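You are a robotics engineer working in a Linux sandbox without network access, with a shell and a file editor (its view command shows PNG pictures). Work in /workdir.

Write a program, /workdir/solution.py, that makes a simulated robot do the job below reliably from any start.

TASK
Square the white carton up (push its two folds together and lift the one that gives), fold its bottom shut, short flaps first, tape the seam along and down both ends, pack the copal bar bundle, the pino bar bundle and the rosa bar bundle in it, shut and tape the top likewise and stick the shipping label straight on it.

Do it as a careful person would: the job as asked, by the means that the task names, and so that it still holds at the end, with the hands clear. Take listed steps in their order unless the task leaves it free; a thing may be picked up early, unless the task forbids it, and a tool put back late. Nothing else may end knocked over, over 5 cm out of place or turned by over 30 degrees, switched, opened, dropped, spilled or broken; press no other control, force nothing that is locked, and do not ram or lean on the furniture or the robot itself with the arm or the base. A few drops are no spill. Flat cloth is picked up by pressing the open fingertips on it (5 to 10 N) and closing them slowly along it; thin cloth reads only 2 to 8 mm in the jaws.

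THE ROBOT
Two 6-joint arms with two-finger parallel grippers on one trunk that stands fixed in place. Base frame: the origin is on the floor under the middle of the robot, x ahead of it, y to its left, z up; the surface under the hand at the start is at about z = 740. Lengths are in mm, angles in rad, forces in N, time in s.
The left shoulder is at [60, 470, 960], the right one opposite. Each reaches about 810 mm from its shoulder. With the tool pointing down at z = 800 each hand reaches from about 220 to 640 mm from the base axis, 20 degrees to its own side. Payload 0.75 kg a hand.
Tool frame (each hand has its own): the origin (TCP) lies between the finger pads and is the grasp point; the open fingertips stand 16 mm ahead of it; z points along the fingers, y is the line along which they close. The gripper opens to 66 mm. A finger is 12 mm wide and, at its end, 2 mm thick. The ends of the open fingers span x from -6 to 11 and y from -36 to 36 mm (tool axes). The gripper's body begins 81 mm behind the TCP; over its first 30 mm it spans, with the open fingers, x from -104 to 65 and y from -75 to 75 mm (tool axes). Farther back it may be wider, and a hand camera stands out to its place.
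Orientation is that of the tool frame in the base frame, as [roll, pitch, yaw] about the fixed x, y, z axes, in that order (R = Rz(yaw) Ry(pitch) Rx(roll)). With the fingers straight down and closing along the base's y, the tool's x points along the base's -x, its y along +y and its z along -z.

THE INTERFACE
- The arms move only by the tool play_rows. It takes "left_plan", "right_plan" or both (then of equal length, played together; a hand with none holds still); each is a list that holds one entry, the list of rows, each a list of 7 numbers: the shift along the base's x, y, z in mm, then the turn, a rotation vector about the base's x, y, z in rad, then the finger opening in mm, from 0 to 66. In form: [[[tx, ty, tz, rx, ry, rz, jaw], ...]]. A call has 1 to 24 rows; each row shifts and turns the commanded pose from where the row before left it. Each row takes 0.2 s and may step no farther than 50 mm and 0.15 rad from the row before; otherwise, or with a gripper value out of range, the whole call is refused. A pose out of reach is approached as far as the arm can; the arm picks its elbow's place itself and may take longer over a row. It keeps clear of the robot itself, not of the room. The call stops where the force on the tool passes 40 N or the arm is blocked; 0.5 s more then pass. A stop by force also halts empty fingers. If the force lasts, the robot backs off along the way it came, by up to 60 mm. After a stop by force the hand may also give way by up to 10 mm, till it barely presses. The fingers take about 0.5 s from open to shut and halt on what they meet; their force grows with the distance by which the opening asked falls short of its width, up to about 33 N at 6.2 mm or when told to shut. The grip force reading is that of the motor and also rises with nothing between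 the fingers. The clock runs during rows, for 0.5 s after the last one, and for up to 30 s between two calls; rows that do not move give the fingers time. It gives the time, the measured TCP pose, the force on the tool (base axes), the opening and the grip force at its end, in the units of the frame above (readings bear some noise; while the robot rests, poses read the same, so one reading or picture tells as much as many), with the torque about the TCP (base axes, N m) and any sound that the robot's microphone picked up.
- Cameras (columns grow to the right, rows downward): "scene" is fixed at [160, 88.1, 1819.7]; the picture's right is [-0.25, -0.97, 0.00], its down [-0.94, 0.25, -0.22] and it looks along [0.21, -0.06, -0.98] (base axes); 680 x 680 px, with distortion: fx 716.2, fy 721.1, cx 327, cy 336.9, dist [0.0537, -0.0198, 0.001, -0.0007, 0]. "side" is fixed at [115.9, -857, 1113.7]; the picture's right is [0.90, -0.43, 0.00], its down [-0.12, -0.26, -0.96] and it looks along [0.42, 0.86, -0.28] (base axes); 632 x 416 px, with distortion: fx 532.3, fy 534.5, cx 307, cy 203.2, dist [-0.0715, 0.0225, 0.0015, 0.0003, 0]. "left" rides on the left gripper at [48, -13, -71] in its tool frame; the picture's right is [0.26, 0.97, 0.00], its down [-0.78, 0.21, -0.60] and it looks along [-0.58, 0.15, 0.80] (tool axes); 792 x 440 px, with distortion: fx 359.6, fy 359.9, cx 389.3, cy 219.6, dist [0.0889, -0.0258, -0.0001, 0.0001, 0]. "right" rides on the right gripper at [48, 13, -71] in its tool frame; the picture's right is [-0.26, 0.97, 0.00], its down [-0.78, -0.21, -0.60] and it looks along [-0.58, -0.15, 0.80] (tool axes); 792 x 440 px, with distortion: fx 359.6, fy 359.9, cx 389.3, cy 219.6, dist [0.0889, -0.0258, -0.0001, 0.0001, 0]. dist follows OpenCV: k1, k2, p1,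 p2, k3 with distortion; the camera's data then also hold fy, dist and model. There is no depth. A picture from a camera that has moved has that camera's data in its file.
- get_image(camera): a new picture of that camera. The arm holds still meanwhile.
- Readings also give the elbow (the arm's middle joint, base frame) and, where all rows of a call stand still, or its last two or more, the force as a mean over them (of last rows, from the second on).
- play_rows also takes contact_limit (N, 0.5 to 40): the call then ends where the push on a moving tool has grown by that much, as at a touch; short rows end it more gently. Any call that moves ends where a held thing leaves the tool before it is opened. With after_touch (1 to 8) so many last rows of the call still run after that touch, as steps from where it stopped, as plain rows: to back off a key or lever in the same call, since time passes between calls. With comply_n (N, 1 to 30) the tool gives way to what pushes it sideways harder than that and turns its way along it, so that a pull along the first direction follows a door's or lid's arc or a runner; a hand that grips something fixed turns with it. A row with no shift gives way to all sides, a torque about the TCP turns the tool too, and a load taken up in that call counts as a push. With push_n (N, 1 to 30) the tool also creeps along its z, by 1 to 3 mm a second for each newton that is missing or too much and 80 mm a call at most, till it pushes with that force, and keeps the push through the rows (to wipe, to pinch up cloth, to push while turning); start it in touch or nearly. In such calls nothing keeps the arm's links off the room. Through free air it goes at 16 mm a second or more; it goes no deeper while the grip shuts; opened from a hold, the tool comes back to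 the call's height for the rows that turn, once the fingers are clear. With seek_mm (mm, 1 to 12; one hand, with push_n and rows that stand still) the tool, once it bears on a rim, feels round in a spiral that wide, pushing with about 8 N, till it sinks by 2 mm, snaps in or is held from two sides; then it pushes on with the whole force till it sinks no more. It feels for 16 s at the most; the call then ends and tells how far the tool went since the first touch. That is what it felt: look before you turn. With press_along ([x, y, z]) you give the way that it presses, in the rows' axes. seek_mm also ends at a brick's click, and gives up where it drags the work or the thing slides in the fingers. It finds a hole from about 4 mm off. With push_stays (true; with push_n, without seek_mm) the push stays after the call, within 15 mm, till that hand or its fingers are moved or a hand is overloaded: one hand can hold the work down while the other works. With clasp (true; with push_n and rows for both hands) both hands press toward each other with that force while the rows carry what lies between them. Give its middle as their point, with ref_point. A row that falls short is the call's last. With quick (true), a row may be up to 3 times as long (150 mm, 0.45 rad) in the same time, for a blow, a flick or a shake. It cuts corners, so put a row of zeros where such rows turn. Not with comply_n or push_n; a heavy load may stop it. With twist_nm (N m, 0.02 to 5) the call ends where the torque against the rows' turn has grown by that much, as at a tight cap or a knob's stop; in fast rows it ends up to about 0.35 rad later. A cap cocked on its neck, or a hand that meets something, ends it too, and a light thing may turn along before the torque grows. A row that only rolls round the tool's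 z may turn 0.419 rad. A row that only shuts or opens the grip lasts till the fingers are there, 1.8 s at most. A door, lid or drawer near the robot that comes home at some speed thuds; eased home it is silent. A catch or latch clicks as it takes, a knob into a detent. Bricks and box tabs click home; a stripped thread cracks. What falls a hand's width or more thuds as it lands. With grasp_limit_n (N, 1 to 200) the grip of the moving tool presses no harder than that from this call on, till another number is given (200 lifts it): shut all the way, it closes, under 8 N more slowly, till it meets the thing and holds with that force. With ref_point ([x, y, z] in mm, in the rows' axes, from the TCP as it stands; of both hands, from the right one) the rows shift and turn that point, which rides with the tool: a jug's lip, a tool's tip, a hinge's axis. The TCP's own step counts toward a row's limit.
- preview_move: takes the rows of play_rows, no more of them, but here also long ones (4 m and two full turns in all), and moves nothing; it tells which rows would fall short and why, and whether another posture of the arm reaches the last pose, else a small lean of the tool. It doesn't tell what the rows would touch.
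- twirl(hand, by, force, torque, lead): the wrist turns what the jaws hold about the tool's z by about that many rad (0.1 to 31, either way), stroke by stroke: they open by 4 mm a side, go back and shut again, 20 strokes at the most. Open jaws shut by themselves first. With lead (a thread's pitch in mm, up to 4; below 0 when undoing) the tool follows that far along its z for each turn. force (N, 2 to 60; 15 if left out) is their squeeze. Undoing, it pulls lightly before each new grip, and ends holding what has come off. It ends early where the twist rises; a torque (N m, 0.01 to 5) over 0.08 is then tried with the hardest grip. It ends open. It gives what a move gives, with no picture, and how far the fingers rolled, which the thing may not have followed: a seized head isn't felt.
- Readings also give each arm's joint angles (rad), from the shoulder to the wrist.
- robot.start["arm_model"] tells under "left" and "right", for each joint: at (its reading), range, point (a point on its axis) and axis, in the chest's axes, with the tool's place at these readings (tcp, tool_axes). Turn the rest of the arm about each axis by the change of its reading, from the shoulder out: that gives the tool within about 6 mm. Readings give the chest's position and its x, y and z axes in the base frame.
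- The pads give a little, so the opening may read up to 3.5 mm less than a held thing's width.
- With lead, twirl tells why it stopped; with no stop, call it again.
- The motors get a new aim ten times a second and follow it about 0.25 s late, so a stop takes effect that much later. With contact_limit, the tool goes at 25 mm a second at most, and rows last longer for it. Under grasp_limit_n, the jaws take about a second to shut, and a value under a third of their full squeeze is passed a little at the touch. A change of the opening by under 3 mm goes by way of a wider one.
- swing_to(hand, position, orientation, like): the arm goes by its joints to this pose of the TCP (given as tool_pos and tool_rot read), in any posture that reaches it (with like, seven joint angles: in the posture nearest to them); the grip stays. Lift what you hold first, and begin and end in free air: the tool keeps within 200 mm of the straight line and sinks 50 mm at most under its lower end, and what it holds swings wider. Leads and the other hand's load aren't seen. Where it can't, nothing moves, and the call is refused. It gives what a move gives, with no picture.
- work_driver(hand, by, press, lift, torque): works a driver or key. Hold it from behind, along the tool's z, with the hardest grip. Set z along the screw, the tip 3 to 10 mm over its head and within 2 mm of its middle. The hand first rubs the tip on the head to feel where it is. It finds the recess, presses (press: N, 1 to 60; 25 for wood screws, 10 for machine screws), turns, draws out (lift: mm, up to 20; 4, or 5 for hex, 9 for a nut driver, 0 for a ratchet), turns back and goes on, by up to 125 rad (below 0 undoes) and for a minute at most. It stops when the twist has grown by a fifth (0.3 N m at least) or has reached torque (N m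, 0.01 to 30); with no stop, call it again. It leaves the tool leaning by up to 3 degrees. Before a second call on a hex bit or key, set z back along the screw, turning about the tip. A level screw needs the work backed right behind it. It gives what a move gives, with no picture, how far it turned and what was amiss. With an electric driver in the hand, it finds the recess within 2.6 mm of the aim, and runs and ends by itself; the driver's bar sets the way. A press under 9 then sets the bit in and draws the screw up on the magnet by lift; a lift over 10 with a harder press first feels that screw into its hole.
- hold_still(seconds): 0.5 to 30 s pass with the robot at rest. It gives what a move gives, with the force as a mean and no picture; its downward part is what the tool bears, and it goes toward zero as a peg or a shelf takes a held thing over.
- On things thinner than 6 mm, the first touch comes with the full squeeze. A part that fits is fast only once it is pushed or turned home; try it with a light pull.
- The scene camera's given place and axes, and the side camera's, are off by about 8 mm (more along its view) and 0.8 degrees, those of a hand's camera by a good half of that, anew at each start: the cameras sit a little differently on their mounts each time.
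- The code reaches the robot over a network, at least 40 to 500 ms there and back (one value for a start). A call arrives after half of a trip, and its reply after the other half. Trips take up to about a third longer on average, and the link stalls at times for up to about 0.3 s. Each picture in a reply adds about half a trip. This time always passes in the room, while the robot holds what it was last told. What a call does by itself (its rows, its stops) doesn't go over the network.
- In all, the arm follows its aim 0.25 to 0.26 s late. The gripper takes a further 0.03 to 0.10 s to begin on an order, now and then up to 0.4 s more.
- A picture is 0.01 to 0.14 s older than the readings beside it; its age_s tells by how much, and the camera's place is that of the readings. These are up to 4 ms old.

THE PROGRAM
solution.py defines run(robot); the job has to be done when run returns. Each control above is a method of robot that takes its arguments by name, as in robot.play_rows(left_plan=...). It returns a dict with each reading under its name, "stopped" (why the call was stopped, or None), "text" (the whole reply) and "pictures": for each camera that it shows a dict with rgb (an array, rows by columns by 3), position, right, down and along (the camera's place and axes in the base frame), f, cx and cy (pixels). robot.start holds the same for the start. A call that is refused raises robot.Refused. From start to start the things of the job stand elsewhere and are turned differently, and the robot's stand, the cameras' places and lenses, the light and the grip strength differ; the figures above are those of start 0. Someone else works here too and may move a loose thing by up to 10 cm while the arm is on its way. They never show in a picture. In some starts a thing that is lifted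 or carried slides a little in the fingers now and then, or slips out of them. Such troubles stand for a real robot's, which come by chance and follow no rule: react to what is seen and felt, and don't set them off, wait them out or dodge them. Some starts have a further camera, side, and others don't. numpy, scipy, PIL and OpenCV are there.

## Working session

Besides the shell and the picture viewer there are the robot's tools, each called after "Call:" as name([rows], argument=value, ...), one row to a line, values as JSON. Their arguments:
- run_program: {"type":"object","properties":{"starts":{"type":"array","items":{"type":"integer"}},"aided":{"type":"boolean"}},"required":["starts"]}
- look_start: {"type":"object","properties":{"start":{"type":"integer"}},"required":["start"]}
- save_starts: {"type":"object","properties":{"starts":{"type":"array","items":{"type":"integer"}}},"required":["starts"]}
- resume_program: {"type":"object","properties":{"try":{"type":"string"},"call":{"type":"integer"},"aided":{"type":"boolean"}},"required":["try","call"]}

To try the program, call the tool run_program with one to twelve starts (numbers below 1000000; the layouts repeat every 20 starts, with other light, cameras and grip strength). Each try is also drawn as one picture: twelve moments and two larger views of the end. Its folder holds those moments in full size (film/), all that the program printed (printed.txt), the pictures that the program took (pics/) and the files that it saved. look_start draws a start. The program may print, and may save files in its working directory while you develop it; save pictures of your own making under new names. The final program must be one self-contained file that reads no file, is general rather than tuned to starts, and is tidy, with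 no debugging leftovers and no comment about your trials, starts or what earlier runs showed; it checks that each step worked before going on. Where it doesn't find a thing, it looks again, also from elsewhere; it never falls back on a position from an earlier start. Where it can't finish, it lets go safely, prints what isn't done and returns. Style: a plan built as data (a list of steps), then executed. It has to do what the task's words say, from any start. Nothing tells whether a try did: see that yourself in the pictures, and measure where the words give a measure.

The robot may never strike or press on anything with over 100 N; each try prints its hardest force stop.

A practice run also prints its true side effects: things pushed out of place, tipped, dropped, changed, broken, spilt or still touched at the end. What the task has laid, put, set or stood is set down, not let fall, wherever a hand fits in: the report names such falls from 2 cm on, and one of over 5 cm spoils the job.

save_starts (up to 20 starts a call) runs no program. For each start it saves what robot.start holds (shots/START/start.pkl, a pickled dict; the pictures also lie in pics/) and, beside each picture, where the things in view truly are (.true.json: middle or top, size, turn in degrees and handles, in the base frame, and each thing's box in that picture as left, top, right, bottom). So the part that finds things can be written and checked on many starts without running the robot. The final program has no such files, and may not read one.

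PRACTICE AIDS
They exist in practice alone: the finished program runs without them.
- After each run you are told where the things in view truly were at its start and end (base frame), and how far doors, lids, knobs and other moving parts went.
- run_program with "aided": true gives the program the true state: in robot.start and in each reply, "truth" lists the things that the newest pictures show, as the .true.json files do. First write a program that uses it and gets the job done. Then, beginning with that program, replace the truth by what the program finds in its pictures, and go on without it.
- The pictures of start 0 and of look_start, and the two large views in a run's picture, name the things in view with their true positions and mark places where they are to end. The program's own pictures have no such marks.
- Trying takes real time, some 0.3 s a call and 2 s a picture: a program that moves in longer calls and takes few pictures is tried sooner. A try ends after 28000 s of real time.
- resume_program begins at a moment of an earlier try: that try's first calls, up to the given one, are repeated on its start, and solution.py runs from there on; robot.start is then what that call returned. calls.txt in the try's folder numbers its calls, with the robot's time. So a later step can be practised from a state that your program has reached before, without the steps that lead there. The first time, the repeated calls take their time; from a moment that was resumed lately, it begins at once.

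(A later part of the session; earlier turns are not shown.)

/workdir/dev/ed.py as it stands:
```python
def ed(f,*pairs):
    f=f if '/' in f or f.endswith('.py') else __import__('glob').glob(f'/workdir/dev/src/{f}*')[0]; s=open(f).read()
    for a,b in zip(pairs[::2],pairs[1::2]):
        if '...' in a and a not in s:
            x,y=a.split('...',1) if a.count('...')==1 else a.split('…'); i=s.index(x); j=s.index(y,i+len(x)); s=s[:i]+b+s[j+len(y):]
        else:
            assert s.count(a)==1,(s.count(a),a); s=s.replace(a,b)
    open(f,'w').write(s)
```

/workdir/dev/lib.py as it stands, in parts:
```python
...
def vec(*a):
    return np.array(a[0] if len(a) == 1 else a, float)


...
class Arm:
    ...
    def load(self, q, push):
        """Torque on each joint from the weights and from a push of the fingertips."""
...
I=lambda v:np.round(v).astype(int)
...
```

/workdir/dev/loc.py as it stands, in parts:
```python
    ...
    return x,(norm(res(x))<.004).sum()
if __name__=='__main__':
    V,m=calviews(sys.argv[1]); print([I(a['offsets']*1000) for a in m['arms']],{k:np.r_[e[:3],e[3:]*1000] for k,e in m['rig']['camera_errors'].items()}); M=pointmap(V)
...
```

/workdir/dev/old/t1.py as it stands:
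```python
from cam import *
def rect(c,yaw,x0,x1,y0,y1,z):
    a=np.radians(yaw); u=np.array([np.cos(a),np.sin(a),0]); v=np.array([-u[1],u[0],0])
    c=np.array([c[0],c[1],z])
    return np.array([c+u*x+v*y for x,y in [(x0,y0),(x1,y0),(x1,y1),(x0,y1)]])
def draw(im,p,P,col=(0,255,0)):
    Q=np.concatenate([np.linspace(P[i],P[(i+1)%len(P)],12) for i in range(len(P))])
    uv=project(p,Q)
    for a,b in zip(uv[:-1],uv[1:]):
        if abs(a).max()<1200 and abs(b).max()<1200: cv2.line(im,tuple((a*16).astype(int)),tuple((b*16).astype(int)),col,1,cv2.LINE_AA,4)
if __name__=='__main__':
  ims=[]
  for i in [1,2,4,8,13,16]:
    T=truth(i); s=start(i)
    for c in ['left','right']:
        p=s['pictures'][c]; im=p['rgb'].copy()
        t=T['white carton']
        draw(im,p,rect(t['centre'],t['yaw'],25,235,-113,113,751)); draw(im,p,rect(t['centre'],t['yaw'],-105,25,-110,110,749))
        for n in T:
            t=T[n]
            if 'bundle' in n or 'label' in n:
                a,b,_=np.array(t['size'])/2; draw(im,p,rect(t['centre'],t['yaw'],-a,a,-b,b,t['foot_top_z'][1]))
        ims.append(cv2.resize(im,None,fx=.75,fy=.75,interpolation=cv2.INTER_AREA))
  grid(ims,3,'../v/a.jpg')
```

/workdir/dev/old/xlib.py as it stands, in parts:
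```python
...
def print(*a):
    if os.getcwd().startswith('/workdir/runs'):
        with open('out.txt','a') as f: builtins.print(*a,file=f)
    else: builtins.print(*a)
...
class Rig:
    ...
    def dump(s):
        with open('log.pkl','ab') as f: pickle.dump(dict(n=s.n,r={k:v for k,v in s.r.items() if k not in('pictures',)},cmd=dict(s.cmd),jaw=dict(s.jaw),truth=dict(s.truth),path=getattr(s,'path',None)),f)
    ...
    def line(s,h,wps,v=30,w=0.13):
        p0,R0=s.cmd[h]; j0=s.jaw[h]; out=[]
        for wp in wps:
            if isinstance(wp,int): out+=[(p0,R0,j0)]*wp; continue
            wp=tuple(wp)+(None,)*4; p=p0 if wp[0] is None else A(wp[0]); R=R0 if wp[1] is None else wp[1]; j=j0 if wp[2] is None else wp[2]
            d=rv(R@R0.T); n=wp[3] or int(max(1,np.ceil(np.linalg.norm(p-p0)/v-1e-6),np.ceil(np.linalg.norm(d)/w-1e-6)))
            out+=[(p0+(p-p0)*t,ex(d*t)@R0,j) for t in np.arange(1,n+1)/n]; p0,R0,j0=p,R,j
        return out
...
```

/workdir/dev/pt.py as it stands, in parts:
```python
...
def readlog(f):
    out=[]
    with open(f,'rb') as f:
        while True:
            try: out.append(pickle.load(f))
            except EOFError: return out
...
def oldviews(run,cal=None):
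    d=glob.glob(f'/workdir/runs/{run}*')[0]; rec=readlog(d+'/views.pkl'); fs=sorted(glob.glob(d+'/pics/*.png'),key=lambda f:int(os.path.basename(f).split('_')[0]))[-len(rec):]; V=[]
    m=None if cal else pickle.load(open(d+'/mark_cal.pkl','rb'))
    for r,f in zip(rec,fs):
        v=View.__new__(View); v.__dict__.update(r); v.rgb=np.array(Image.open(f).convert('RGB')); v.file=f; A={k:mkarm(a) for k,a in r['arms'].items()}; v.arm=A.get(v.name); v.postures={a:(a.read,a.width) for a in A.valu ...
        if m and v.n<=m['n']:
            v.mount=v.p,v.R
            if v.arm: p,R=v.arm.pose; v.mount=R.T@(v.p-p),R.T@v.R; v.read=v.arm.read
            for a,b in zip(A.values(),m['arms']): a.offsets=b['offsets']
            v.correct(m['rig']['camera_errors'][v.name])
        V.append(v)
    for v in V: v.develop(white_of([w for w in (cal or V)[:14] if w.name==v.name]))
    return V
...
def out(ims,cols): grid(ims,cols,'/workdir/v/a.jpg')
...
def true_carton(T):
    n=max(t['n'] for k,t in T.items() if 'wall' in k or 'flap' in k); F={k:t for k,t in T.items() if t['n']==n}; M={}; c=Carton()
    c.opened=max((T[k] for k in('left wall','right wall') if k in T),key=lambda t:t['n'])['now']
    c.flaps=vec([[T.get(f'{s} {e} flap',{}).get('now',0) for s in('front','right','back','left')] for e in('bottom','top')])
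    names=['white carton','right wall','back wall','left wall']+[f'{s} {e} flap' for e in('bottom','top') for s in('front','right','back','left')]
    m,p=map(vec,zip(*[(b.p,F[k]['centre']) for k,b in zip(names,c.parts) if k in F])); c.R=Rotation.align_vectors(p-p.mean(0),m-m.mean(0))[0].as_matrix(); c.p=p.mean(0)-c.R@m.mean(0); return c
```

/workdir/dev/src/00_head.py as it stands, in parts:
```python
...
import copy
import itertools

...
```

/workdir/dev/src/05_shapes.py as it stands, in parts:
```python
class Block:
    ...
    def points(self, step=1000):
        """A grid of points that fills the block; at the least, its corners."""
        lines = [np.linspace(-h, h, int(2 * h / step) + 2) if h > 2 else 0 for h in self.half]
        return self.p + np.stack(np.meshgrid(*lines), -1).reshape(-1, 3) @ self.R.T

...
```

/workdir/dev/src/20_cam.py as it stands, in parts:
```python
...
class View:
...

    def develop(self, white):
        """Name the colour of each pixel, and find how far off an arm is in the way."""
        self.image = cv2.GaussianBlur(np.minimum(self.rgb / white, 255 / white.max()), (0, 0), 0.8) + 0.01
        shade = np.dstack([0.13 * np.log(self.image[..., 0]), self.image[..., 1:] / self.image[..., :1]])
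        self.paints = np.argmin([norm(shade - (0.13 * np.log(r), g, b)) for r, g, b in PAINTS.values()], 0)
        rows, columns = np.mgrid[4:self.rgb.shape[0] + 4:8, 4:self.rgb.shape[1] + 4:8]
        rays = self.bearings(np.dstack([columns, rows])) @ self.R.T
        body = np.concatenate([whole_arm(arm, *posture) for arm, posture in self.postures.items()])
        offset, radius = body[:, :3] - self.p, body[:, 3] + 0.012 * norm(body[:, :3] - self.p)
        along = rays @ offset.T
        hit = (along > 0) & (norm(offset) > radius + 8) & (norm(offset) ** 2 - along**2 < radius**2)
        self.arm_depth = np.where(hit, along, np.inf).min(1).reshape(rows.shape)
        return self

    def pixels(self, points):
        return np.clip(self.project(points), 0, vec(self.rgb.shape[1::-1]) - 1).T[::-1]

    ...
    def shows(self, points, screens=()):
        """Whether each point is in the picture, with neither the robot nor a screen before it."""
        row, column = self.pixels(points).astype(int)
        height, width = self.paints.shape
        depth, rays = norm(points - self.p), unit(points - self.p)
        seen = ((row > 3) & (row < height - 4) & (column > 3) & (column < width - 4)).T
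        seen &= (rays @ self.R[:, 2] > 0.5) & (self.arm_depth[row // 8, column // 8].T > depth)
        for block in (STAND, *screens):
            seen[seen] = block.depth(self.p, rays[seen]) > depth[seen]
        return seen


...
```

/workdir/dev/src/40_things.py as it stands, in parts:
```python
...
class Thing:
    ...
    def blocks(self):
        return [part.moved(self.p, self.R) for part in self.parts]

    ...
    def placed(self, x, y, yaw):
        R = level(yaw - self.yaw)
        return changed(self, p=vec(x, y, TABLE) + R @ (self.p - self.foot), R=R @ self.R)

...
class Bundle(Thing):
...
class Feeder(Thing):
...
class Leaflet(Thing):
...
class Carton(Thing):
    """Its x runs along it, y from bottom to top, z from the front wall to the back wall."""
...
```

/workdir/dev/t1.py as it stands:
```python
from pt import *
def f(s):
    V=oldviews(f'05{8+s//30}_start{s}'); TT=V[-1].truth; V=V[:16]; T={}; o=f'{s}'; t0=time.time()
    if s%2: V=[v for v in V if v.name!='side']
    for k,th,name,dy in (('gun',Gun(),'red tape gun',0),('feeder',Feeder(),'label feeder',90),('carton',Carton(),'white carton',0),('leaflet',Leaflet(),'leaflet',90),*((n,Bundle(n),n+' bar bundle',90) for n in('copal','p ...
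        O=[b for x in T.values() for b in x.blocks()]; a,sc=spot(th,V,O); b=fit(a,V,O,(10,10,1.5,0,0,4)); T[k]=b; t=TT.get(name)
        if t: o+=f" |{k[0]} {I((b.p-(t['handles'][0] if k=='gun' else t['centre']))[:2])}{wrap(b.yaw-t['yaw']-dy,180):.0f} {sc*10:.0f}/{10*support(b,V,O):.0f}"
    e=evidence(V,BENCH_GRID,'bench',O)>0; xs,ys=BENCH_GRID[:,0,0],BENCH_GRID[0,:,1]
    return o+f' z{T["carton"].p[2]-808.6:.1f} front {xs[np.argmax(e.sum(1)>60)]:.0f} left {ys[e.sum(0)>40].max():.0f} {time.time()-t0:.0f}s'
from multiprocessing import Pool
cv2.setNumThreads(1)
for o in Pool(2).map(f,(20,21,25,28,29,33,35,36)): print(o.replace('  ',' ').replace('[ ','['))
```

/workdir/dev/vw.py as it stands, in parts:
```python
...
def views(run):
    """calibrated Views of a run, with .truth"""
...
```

```bash
cd /workdir/dev; python3 - <<'E'
from ed import ed
ed('20','''    def develop(self, white):
        """Name the colour of each pixel, and find how far off an arm is in the way."""
''','''    def develop(self, white):
        """Name the colour of each pixel."""
''','''PAINTS.values()], 0)
        rows, columns''','''PAINTS.values()], 0)
        return self

    @functools.cached_property
    def arm_depth(self):
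        """How far off an arm is in the way, for each square of 8 pixels."""
        rows, columns''','''        self.arm_depth = np.where(hit, along, np.inf).min(1).reshape(rows.shape)
        return self
''','''        return np.where(hit, along, np.inf).min(1).reshape(rows.shape)
''','height, width = self.paints.shape','height, width, _ = self.rgb.shape')
ed('00','import itertools','import functools\nimport itertools')
E
OMP_NUM_THREADS=1 python3 t1.py
```

```text
20 |g [5 2]0 6/8 |f [5 0]0 4/9 |c [5 1]-0 8/10 |l [21 442]6 5/1 |c [4 0]0 6/9 |p [4 0]0 6/9 |r [6 0]0 7/9 z0.6 front 228 left 460 21s
21 |g [-1 -4]0 7/8 |f [5 -7]-1 5/8 |c [2 -5]-1 8/10 |l [3 -8]-1 5/10 |c [3 -5]-0 6/9 |p [4 -4]-0 6/9 |r [7 -4]-0 6/9 z2.3 front 220 left 456 20s
25 |g [-1 -5]1 6/8 |f [0 -5]1 5/9 |c [0 -4]-0 8/9 |c [0 -5]0 6/10 |p [0 -5]-0 6/9 |r [-1 -5]0 6/9 z-0.3 front 276 left 348 22s
28 |g [9 10]0 6/8 |f [0 13]1 6/9 |c [3 11]1 7/9 |l [5 13]1 5/10 |c [0 10]1 6/9 |p [0 11]0 6/9 |r [1 12]1 6/9 z1.6 front 276 left 420 24s
29 |g [-6 -7]-1 6/8 |f [4 -10]-1 5/8 |c [1 -8]-0 7/9 |l [0 -12]-1 4/9 |c [2 -8]-1 6/9 |p [1 -7]-1 6/9 |r [4 -6]-2 6/9 z3.7 front 188 left 352 21s
33 |g [0 0]-0 6/7 |f [0 0]-0 6/9 |c [0 1]0 8/9 |l [0 0]0 4/9 |c [0 1]-1 5/9 |p [0 1]-0 5/9 |r [2 1]0 6/9 z5.2 front 224 left 356 22s
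35 |g [0 -1]0 7/8 |f [1 -1]-0 5/9 |c [2 -2]0 7/9 |l [1 -2]-0 5/10 |c [1 -1]-1 7/9 |p [1 -2]0 6/9 |r [2 -1]-0 5/9 z2.2 front 224 left 404 21s
36 |g [4 -1]-0 7/8 |f [4 -3]-0 6/9 |c [5 -2]-1 7/9 |l [5 -3]-0 5/10 |c [4 -3]-0 7/9 |p [4 -3]-0 6/9 |r [4 -4]-1 5/9 z0.6 front 232 left 352 22s
```

View /workdir/start0/pics/000_scene.png

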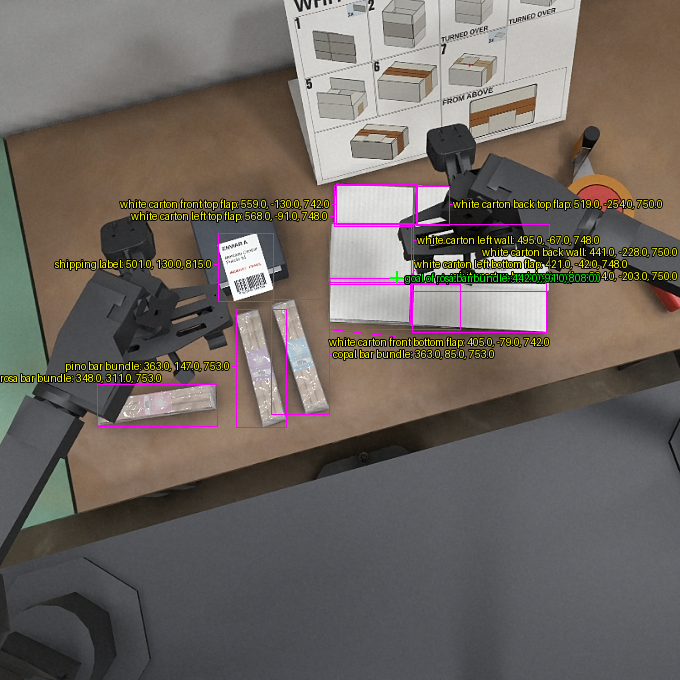

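```bash
cd /workdir/dev; cat > lay.py <<'E'
from pt import *
import cam
def true_things(T):
    o={}
    t=T['red tape gun']; o['gun']=Gun().placed(*t['handles'][0][:2],t['yaw'])
    for k,th,name,dy in (('feeder',Feeder(),'label feeder',90),('carton',Carton(),'white carton',0),('leaflet',Leaflet(),'leaflet',90),*((n,Bundle(n),n+' bar bundle',90) for n in('copal','pino','rosa'))):
        t=T.get(name)
        if t: o[k]=th.placed(*t['centre'][:2],t['yaw']+dy)
    return o
def sketch(things,extra=(),s=.36,tag=''):
    im=np.full((int(780*s),int(1300*s),3),255,np.uint8); px=lambda P:I(np.c_[(560-P[:,1])*s,(880-P[:,0])*s])
    for x in range(100,900,100): cv2.line(im,*map(tuple,px(vec([x,560],[x,-740])).tolist()),(225,225,225))
    for y in range(-700,600,100): cv2.line(im,*map(tuple,px(vec([100,y],[880,y])).tolist()),(225,225,225) if y else (150,150,150))
    cv2.line(im,*map(tuple,px(vec([185,560],[185,-740])).tolist()),(0,0,0))
    col=dict(gun=(220,0,0),feeder=(60,60,120),carton=(0,140,0),leaflet=(120,120,120),copal=(0,170,170),pino=(120,0,200),rosa=(230,100,150))
    for k,t in [*things.items(),*[('x',e) for e in extra]]:
        for b in t.blocks(): cv2.polylines(im,[cv2.convexHull(px(b.points()).astype(np.int32))],True,col.get(k,(255,160,0)))
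    cv2.putText(im,tag,(4,16),0,.5,(0,0,0),1); cv2.rectangle(im,(0,0),(im.shape[1]-1,im.shape[0]-1),(0,0,0)); return im
if __name__=='__main__':
    L={s:readlog(glob.glob(f'/workdir/runs/05{8+s//30}_start{s}*')[0]+'/views.pkl')[-1]['truth'] for s in range(20,40)}
    pickle.dump(L,open('layouts.pkl','wb'))
    out([sketch(true_things(T),tag=str(s)) for s,T in L.items()],4)
E
python3 lay.py
```

```text
(no output)
```

View /workdir/v/a.jpg

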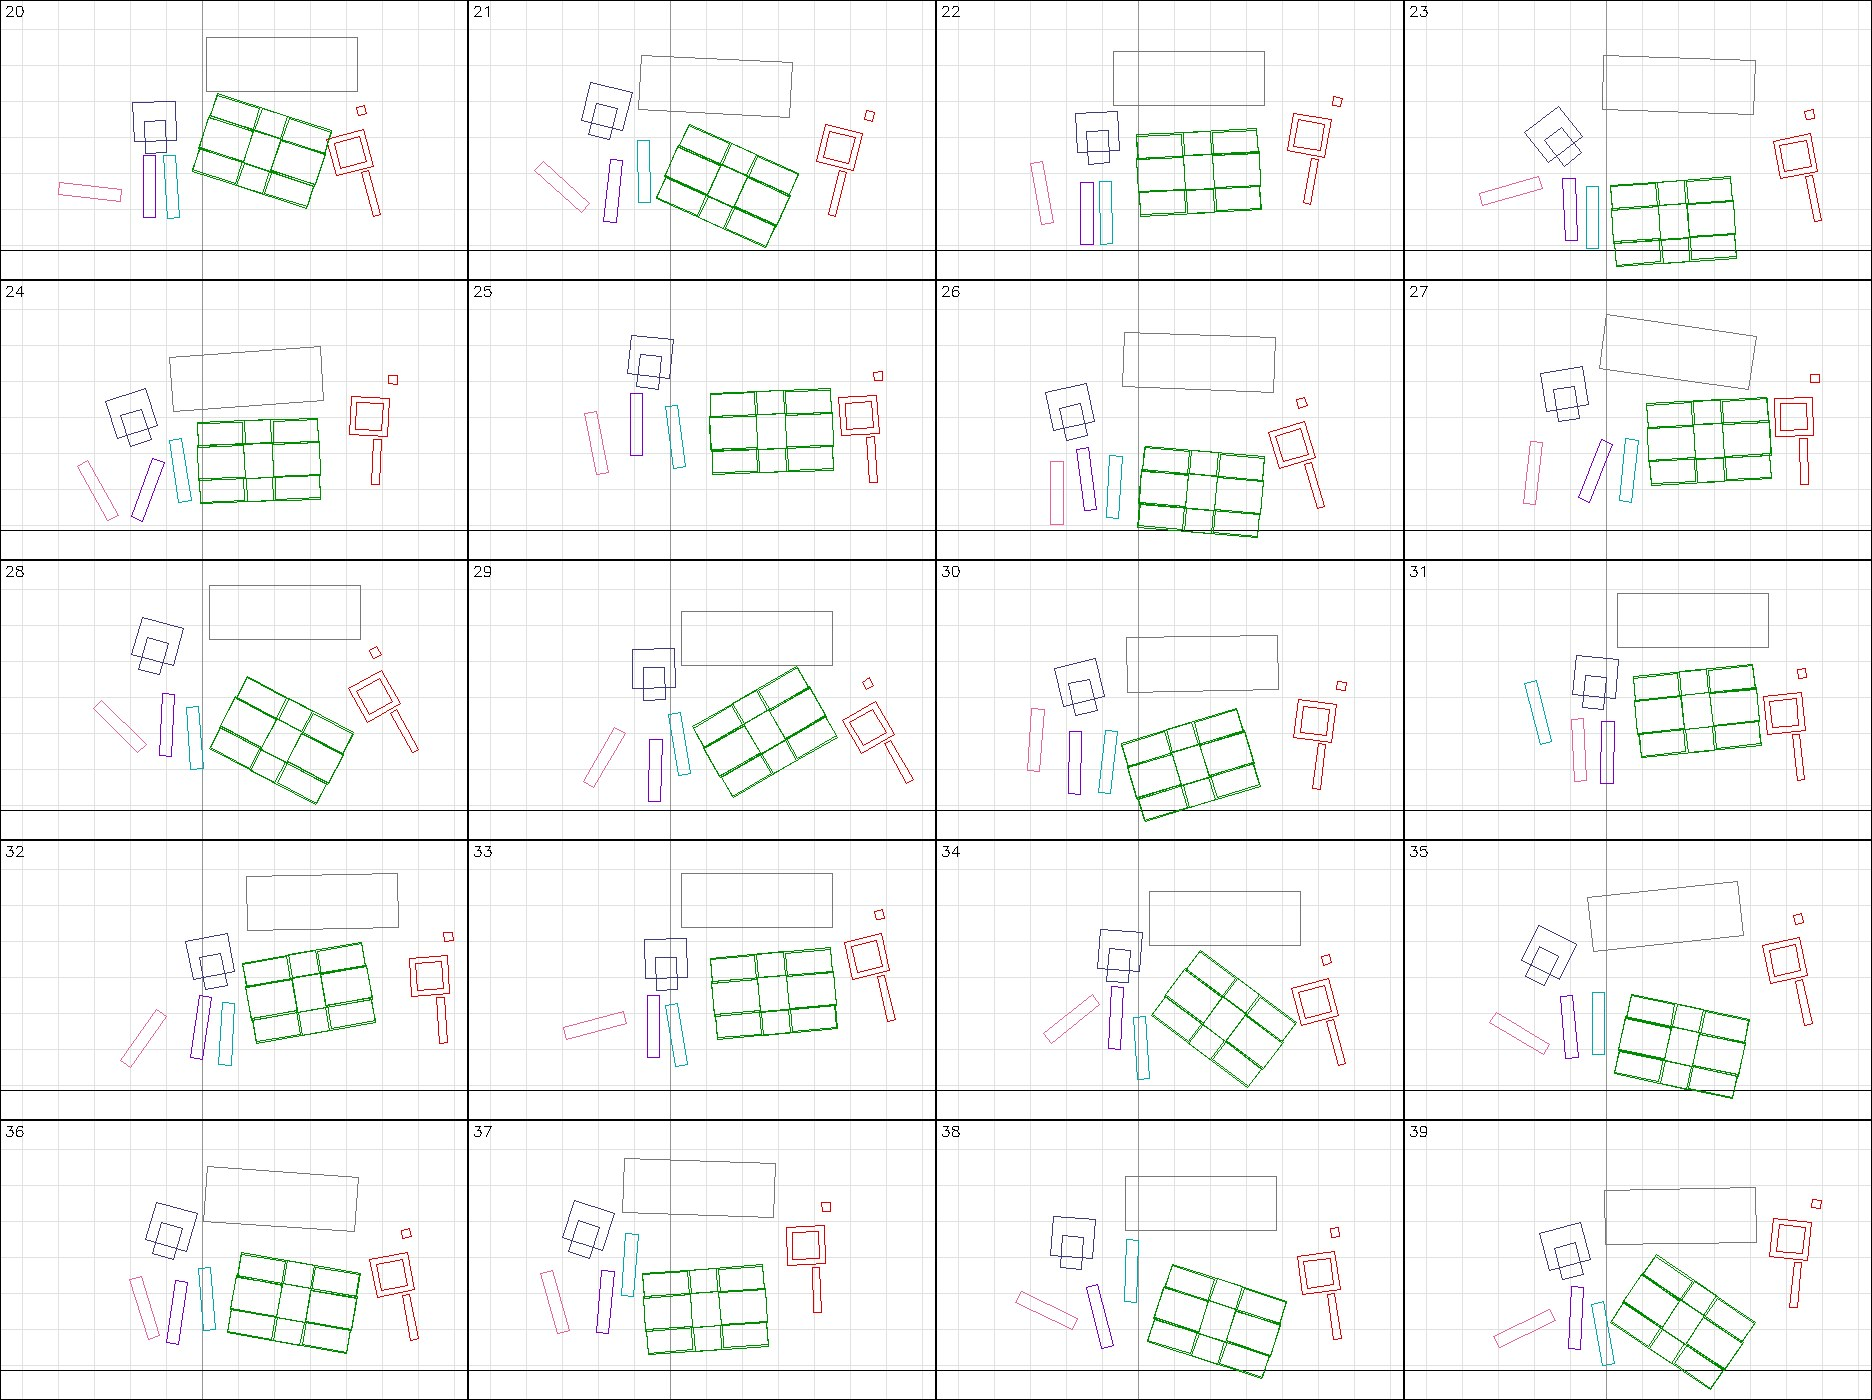

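```bash
cd /workdir/dev; python3 - <<'E'
import pickle
L=pickle.load(open('layouts.pkl','rb'))
names={}
for s,T in L.items():
    for k,t in T.items():
        if 'flap' not in k and 'wall' not in k: names.setdefault(k,[]).append((s,[round(x) for x in t.get('centre',t.get('top'))]))
for k,v in names.items(): print(k,len(v), v if len(v)<19 or 'canela' in k else '')
print(L[24]['shipping label']); print(L[24]['white carton']); print(L[24]['left wall']); print(L[24]['copal bar bundle']); print(L[24]['red tape gun'])
E
python3 -V; ls /workdir/runs | tail -5; ls /workdir/runs/057*; cat /workdir/runs/057*/out.txt | tail -20; df -h /workdir | tail -1
```

```text
white carton 20 
copal bar bundle 20 
inside 20 
pino bar bundle 20 
rosa bar bundle 20 
shipping label 20 
label feeder 20 
red tape gun 20 
leaflet 19 
clear sliding lid 20 
canela bar bundle 19 [(20, [535, 713, 757]), (21, [535, 713, 757]), (22, [485, 713, 757]), (23, [485, 663, 757]), (24, [485, 713, 757]), (25, [585, 613, 757]), (26, [485, 713, 757]), (27, [535, 613, 757]), (28, [585, 663, 757]), (29, [485, 613, 757]), (30, [485, 713, 757]), (31, [535, 613, 757]), (32, [535, 563, 757]), (33, [535, 613, 757]), (34, [485, 613, 757]), (35, [535, 663, 757]), (36, [535, 613, 757]), (38, [535, 663, 757]), (39, [485, 663, 757])]
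{'name': 'shipping label', 'centre': [471.0, 183.0, 815.0], 'size': [60.0, 90.0, 0.0], 'yaw': -72.0, 'tilt': 0, 'foot_top_z': [814.0, 816.0], 'n': 37}
{'name': 'white carton', 'centre': [377.0, -93.0, 742.0], 'size': [210.0, 96.0, 4.0], 'yaw': -88.0, 'tilt': 0, 'foot_top_z': [740.0, 743.0], 'n': 37}
{'name': 'white carton left wall', 'centre': [376.0, -53.0, 748.0], 'moves': 'turns', 'axis': [-1.0, -0.04, 0.0], 'pivot': [378.0, -118.0, 748.0], 'now': 2.0, 'shut_open': [90.0, 0.0], 'n': 37}
{'name': 'copal bar bundle', 'centre': [352.0, 61.0, 753.0], 'size': [34.0, 175.0, 25.0], 'yaw': -81.0, 'tilt': 0, 'foot_top_z': [740.0, 765.0], 'n': 37}
{'name': 'red tape gun', 'centre': [466.0, -473.0, 769.0], 'size': [307.0, 125.0, 58.0], 'yaw': -3.0, 'tilt': 0, 'foot_top_z': [740.0, 798.0], 'handles': [[371.0, -484.0, 769.0]], 'n': 33}
Python 3.13.15
059_start35
059_start36
059_start37
059_start38
059_start39
calls.txt
film
film.png
log.pkl
out.txt
pics
printed.txt
solution.py
views.pkl
#170 350s shut | l [457 169 820] e[5 0 5] r[ 0 -1  0] F[-5  4  7] w0
    shipping label {'centre': [483.5, 179.0, 821.0], 'yaw': -72.0, 'tilt': 0, 'foot_top_z': [815.0, 828.0]} 
#172 352s up | l [450 169 831] e[3 1 1] r[0 0 0] F[ 2 -2 -2] w0
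    shipping label {'centre': [476.5, 179.0, 827.0], 'yaw': -72.0, 'tilt': 14, 'foot_top_z': [815.0, 839.0]} 
#174 355s up | l [421 160 871] e[2 2 1] r[0 0 0] F[ 1 -2 -1] w0
    shipping label {'centre': [443.5, 169.0, 856.0], 'yaw': -72.0, 'tilt': 33, 'foot_top_z': [833.0, 879.0]} 
# 179 over [ 8  6 40] 0 32 [920.0, 966.0] True
# 181 laid [0 7 9] 0 3 [904.0, 920.0] True
# 183 pressed [-1  8  7] 0 0 [903.0, 917.0] True
# 184 left [-2  9  2] 0 0 [903.0, 907.0] True
# 188 done [-2  7  1] 0 0 [904.0, 904.0] True
/dev/vda        252G  2.6G   79G   4% /
```

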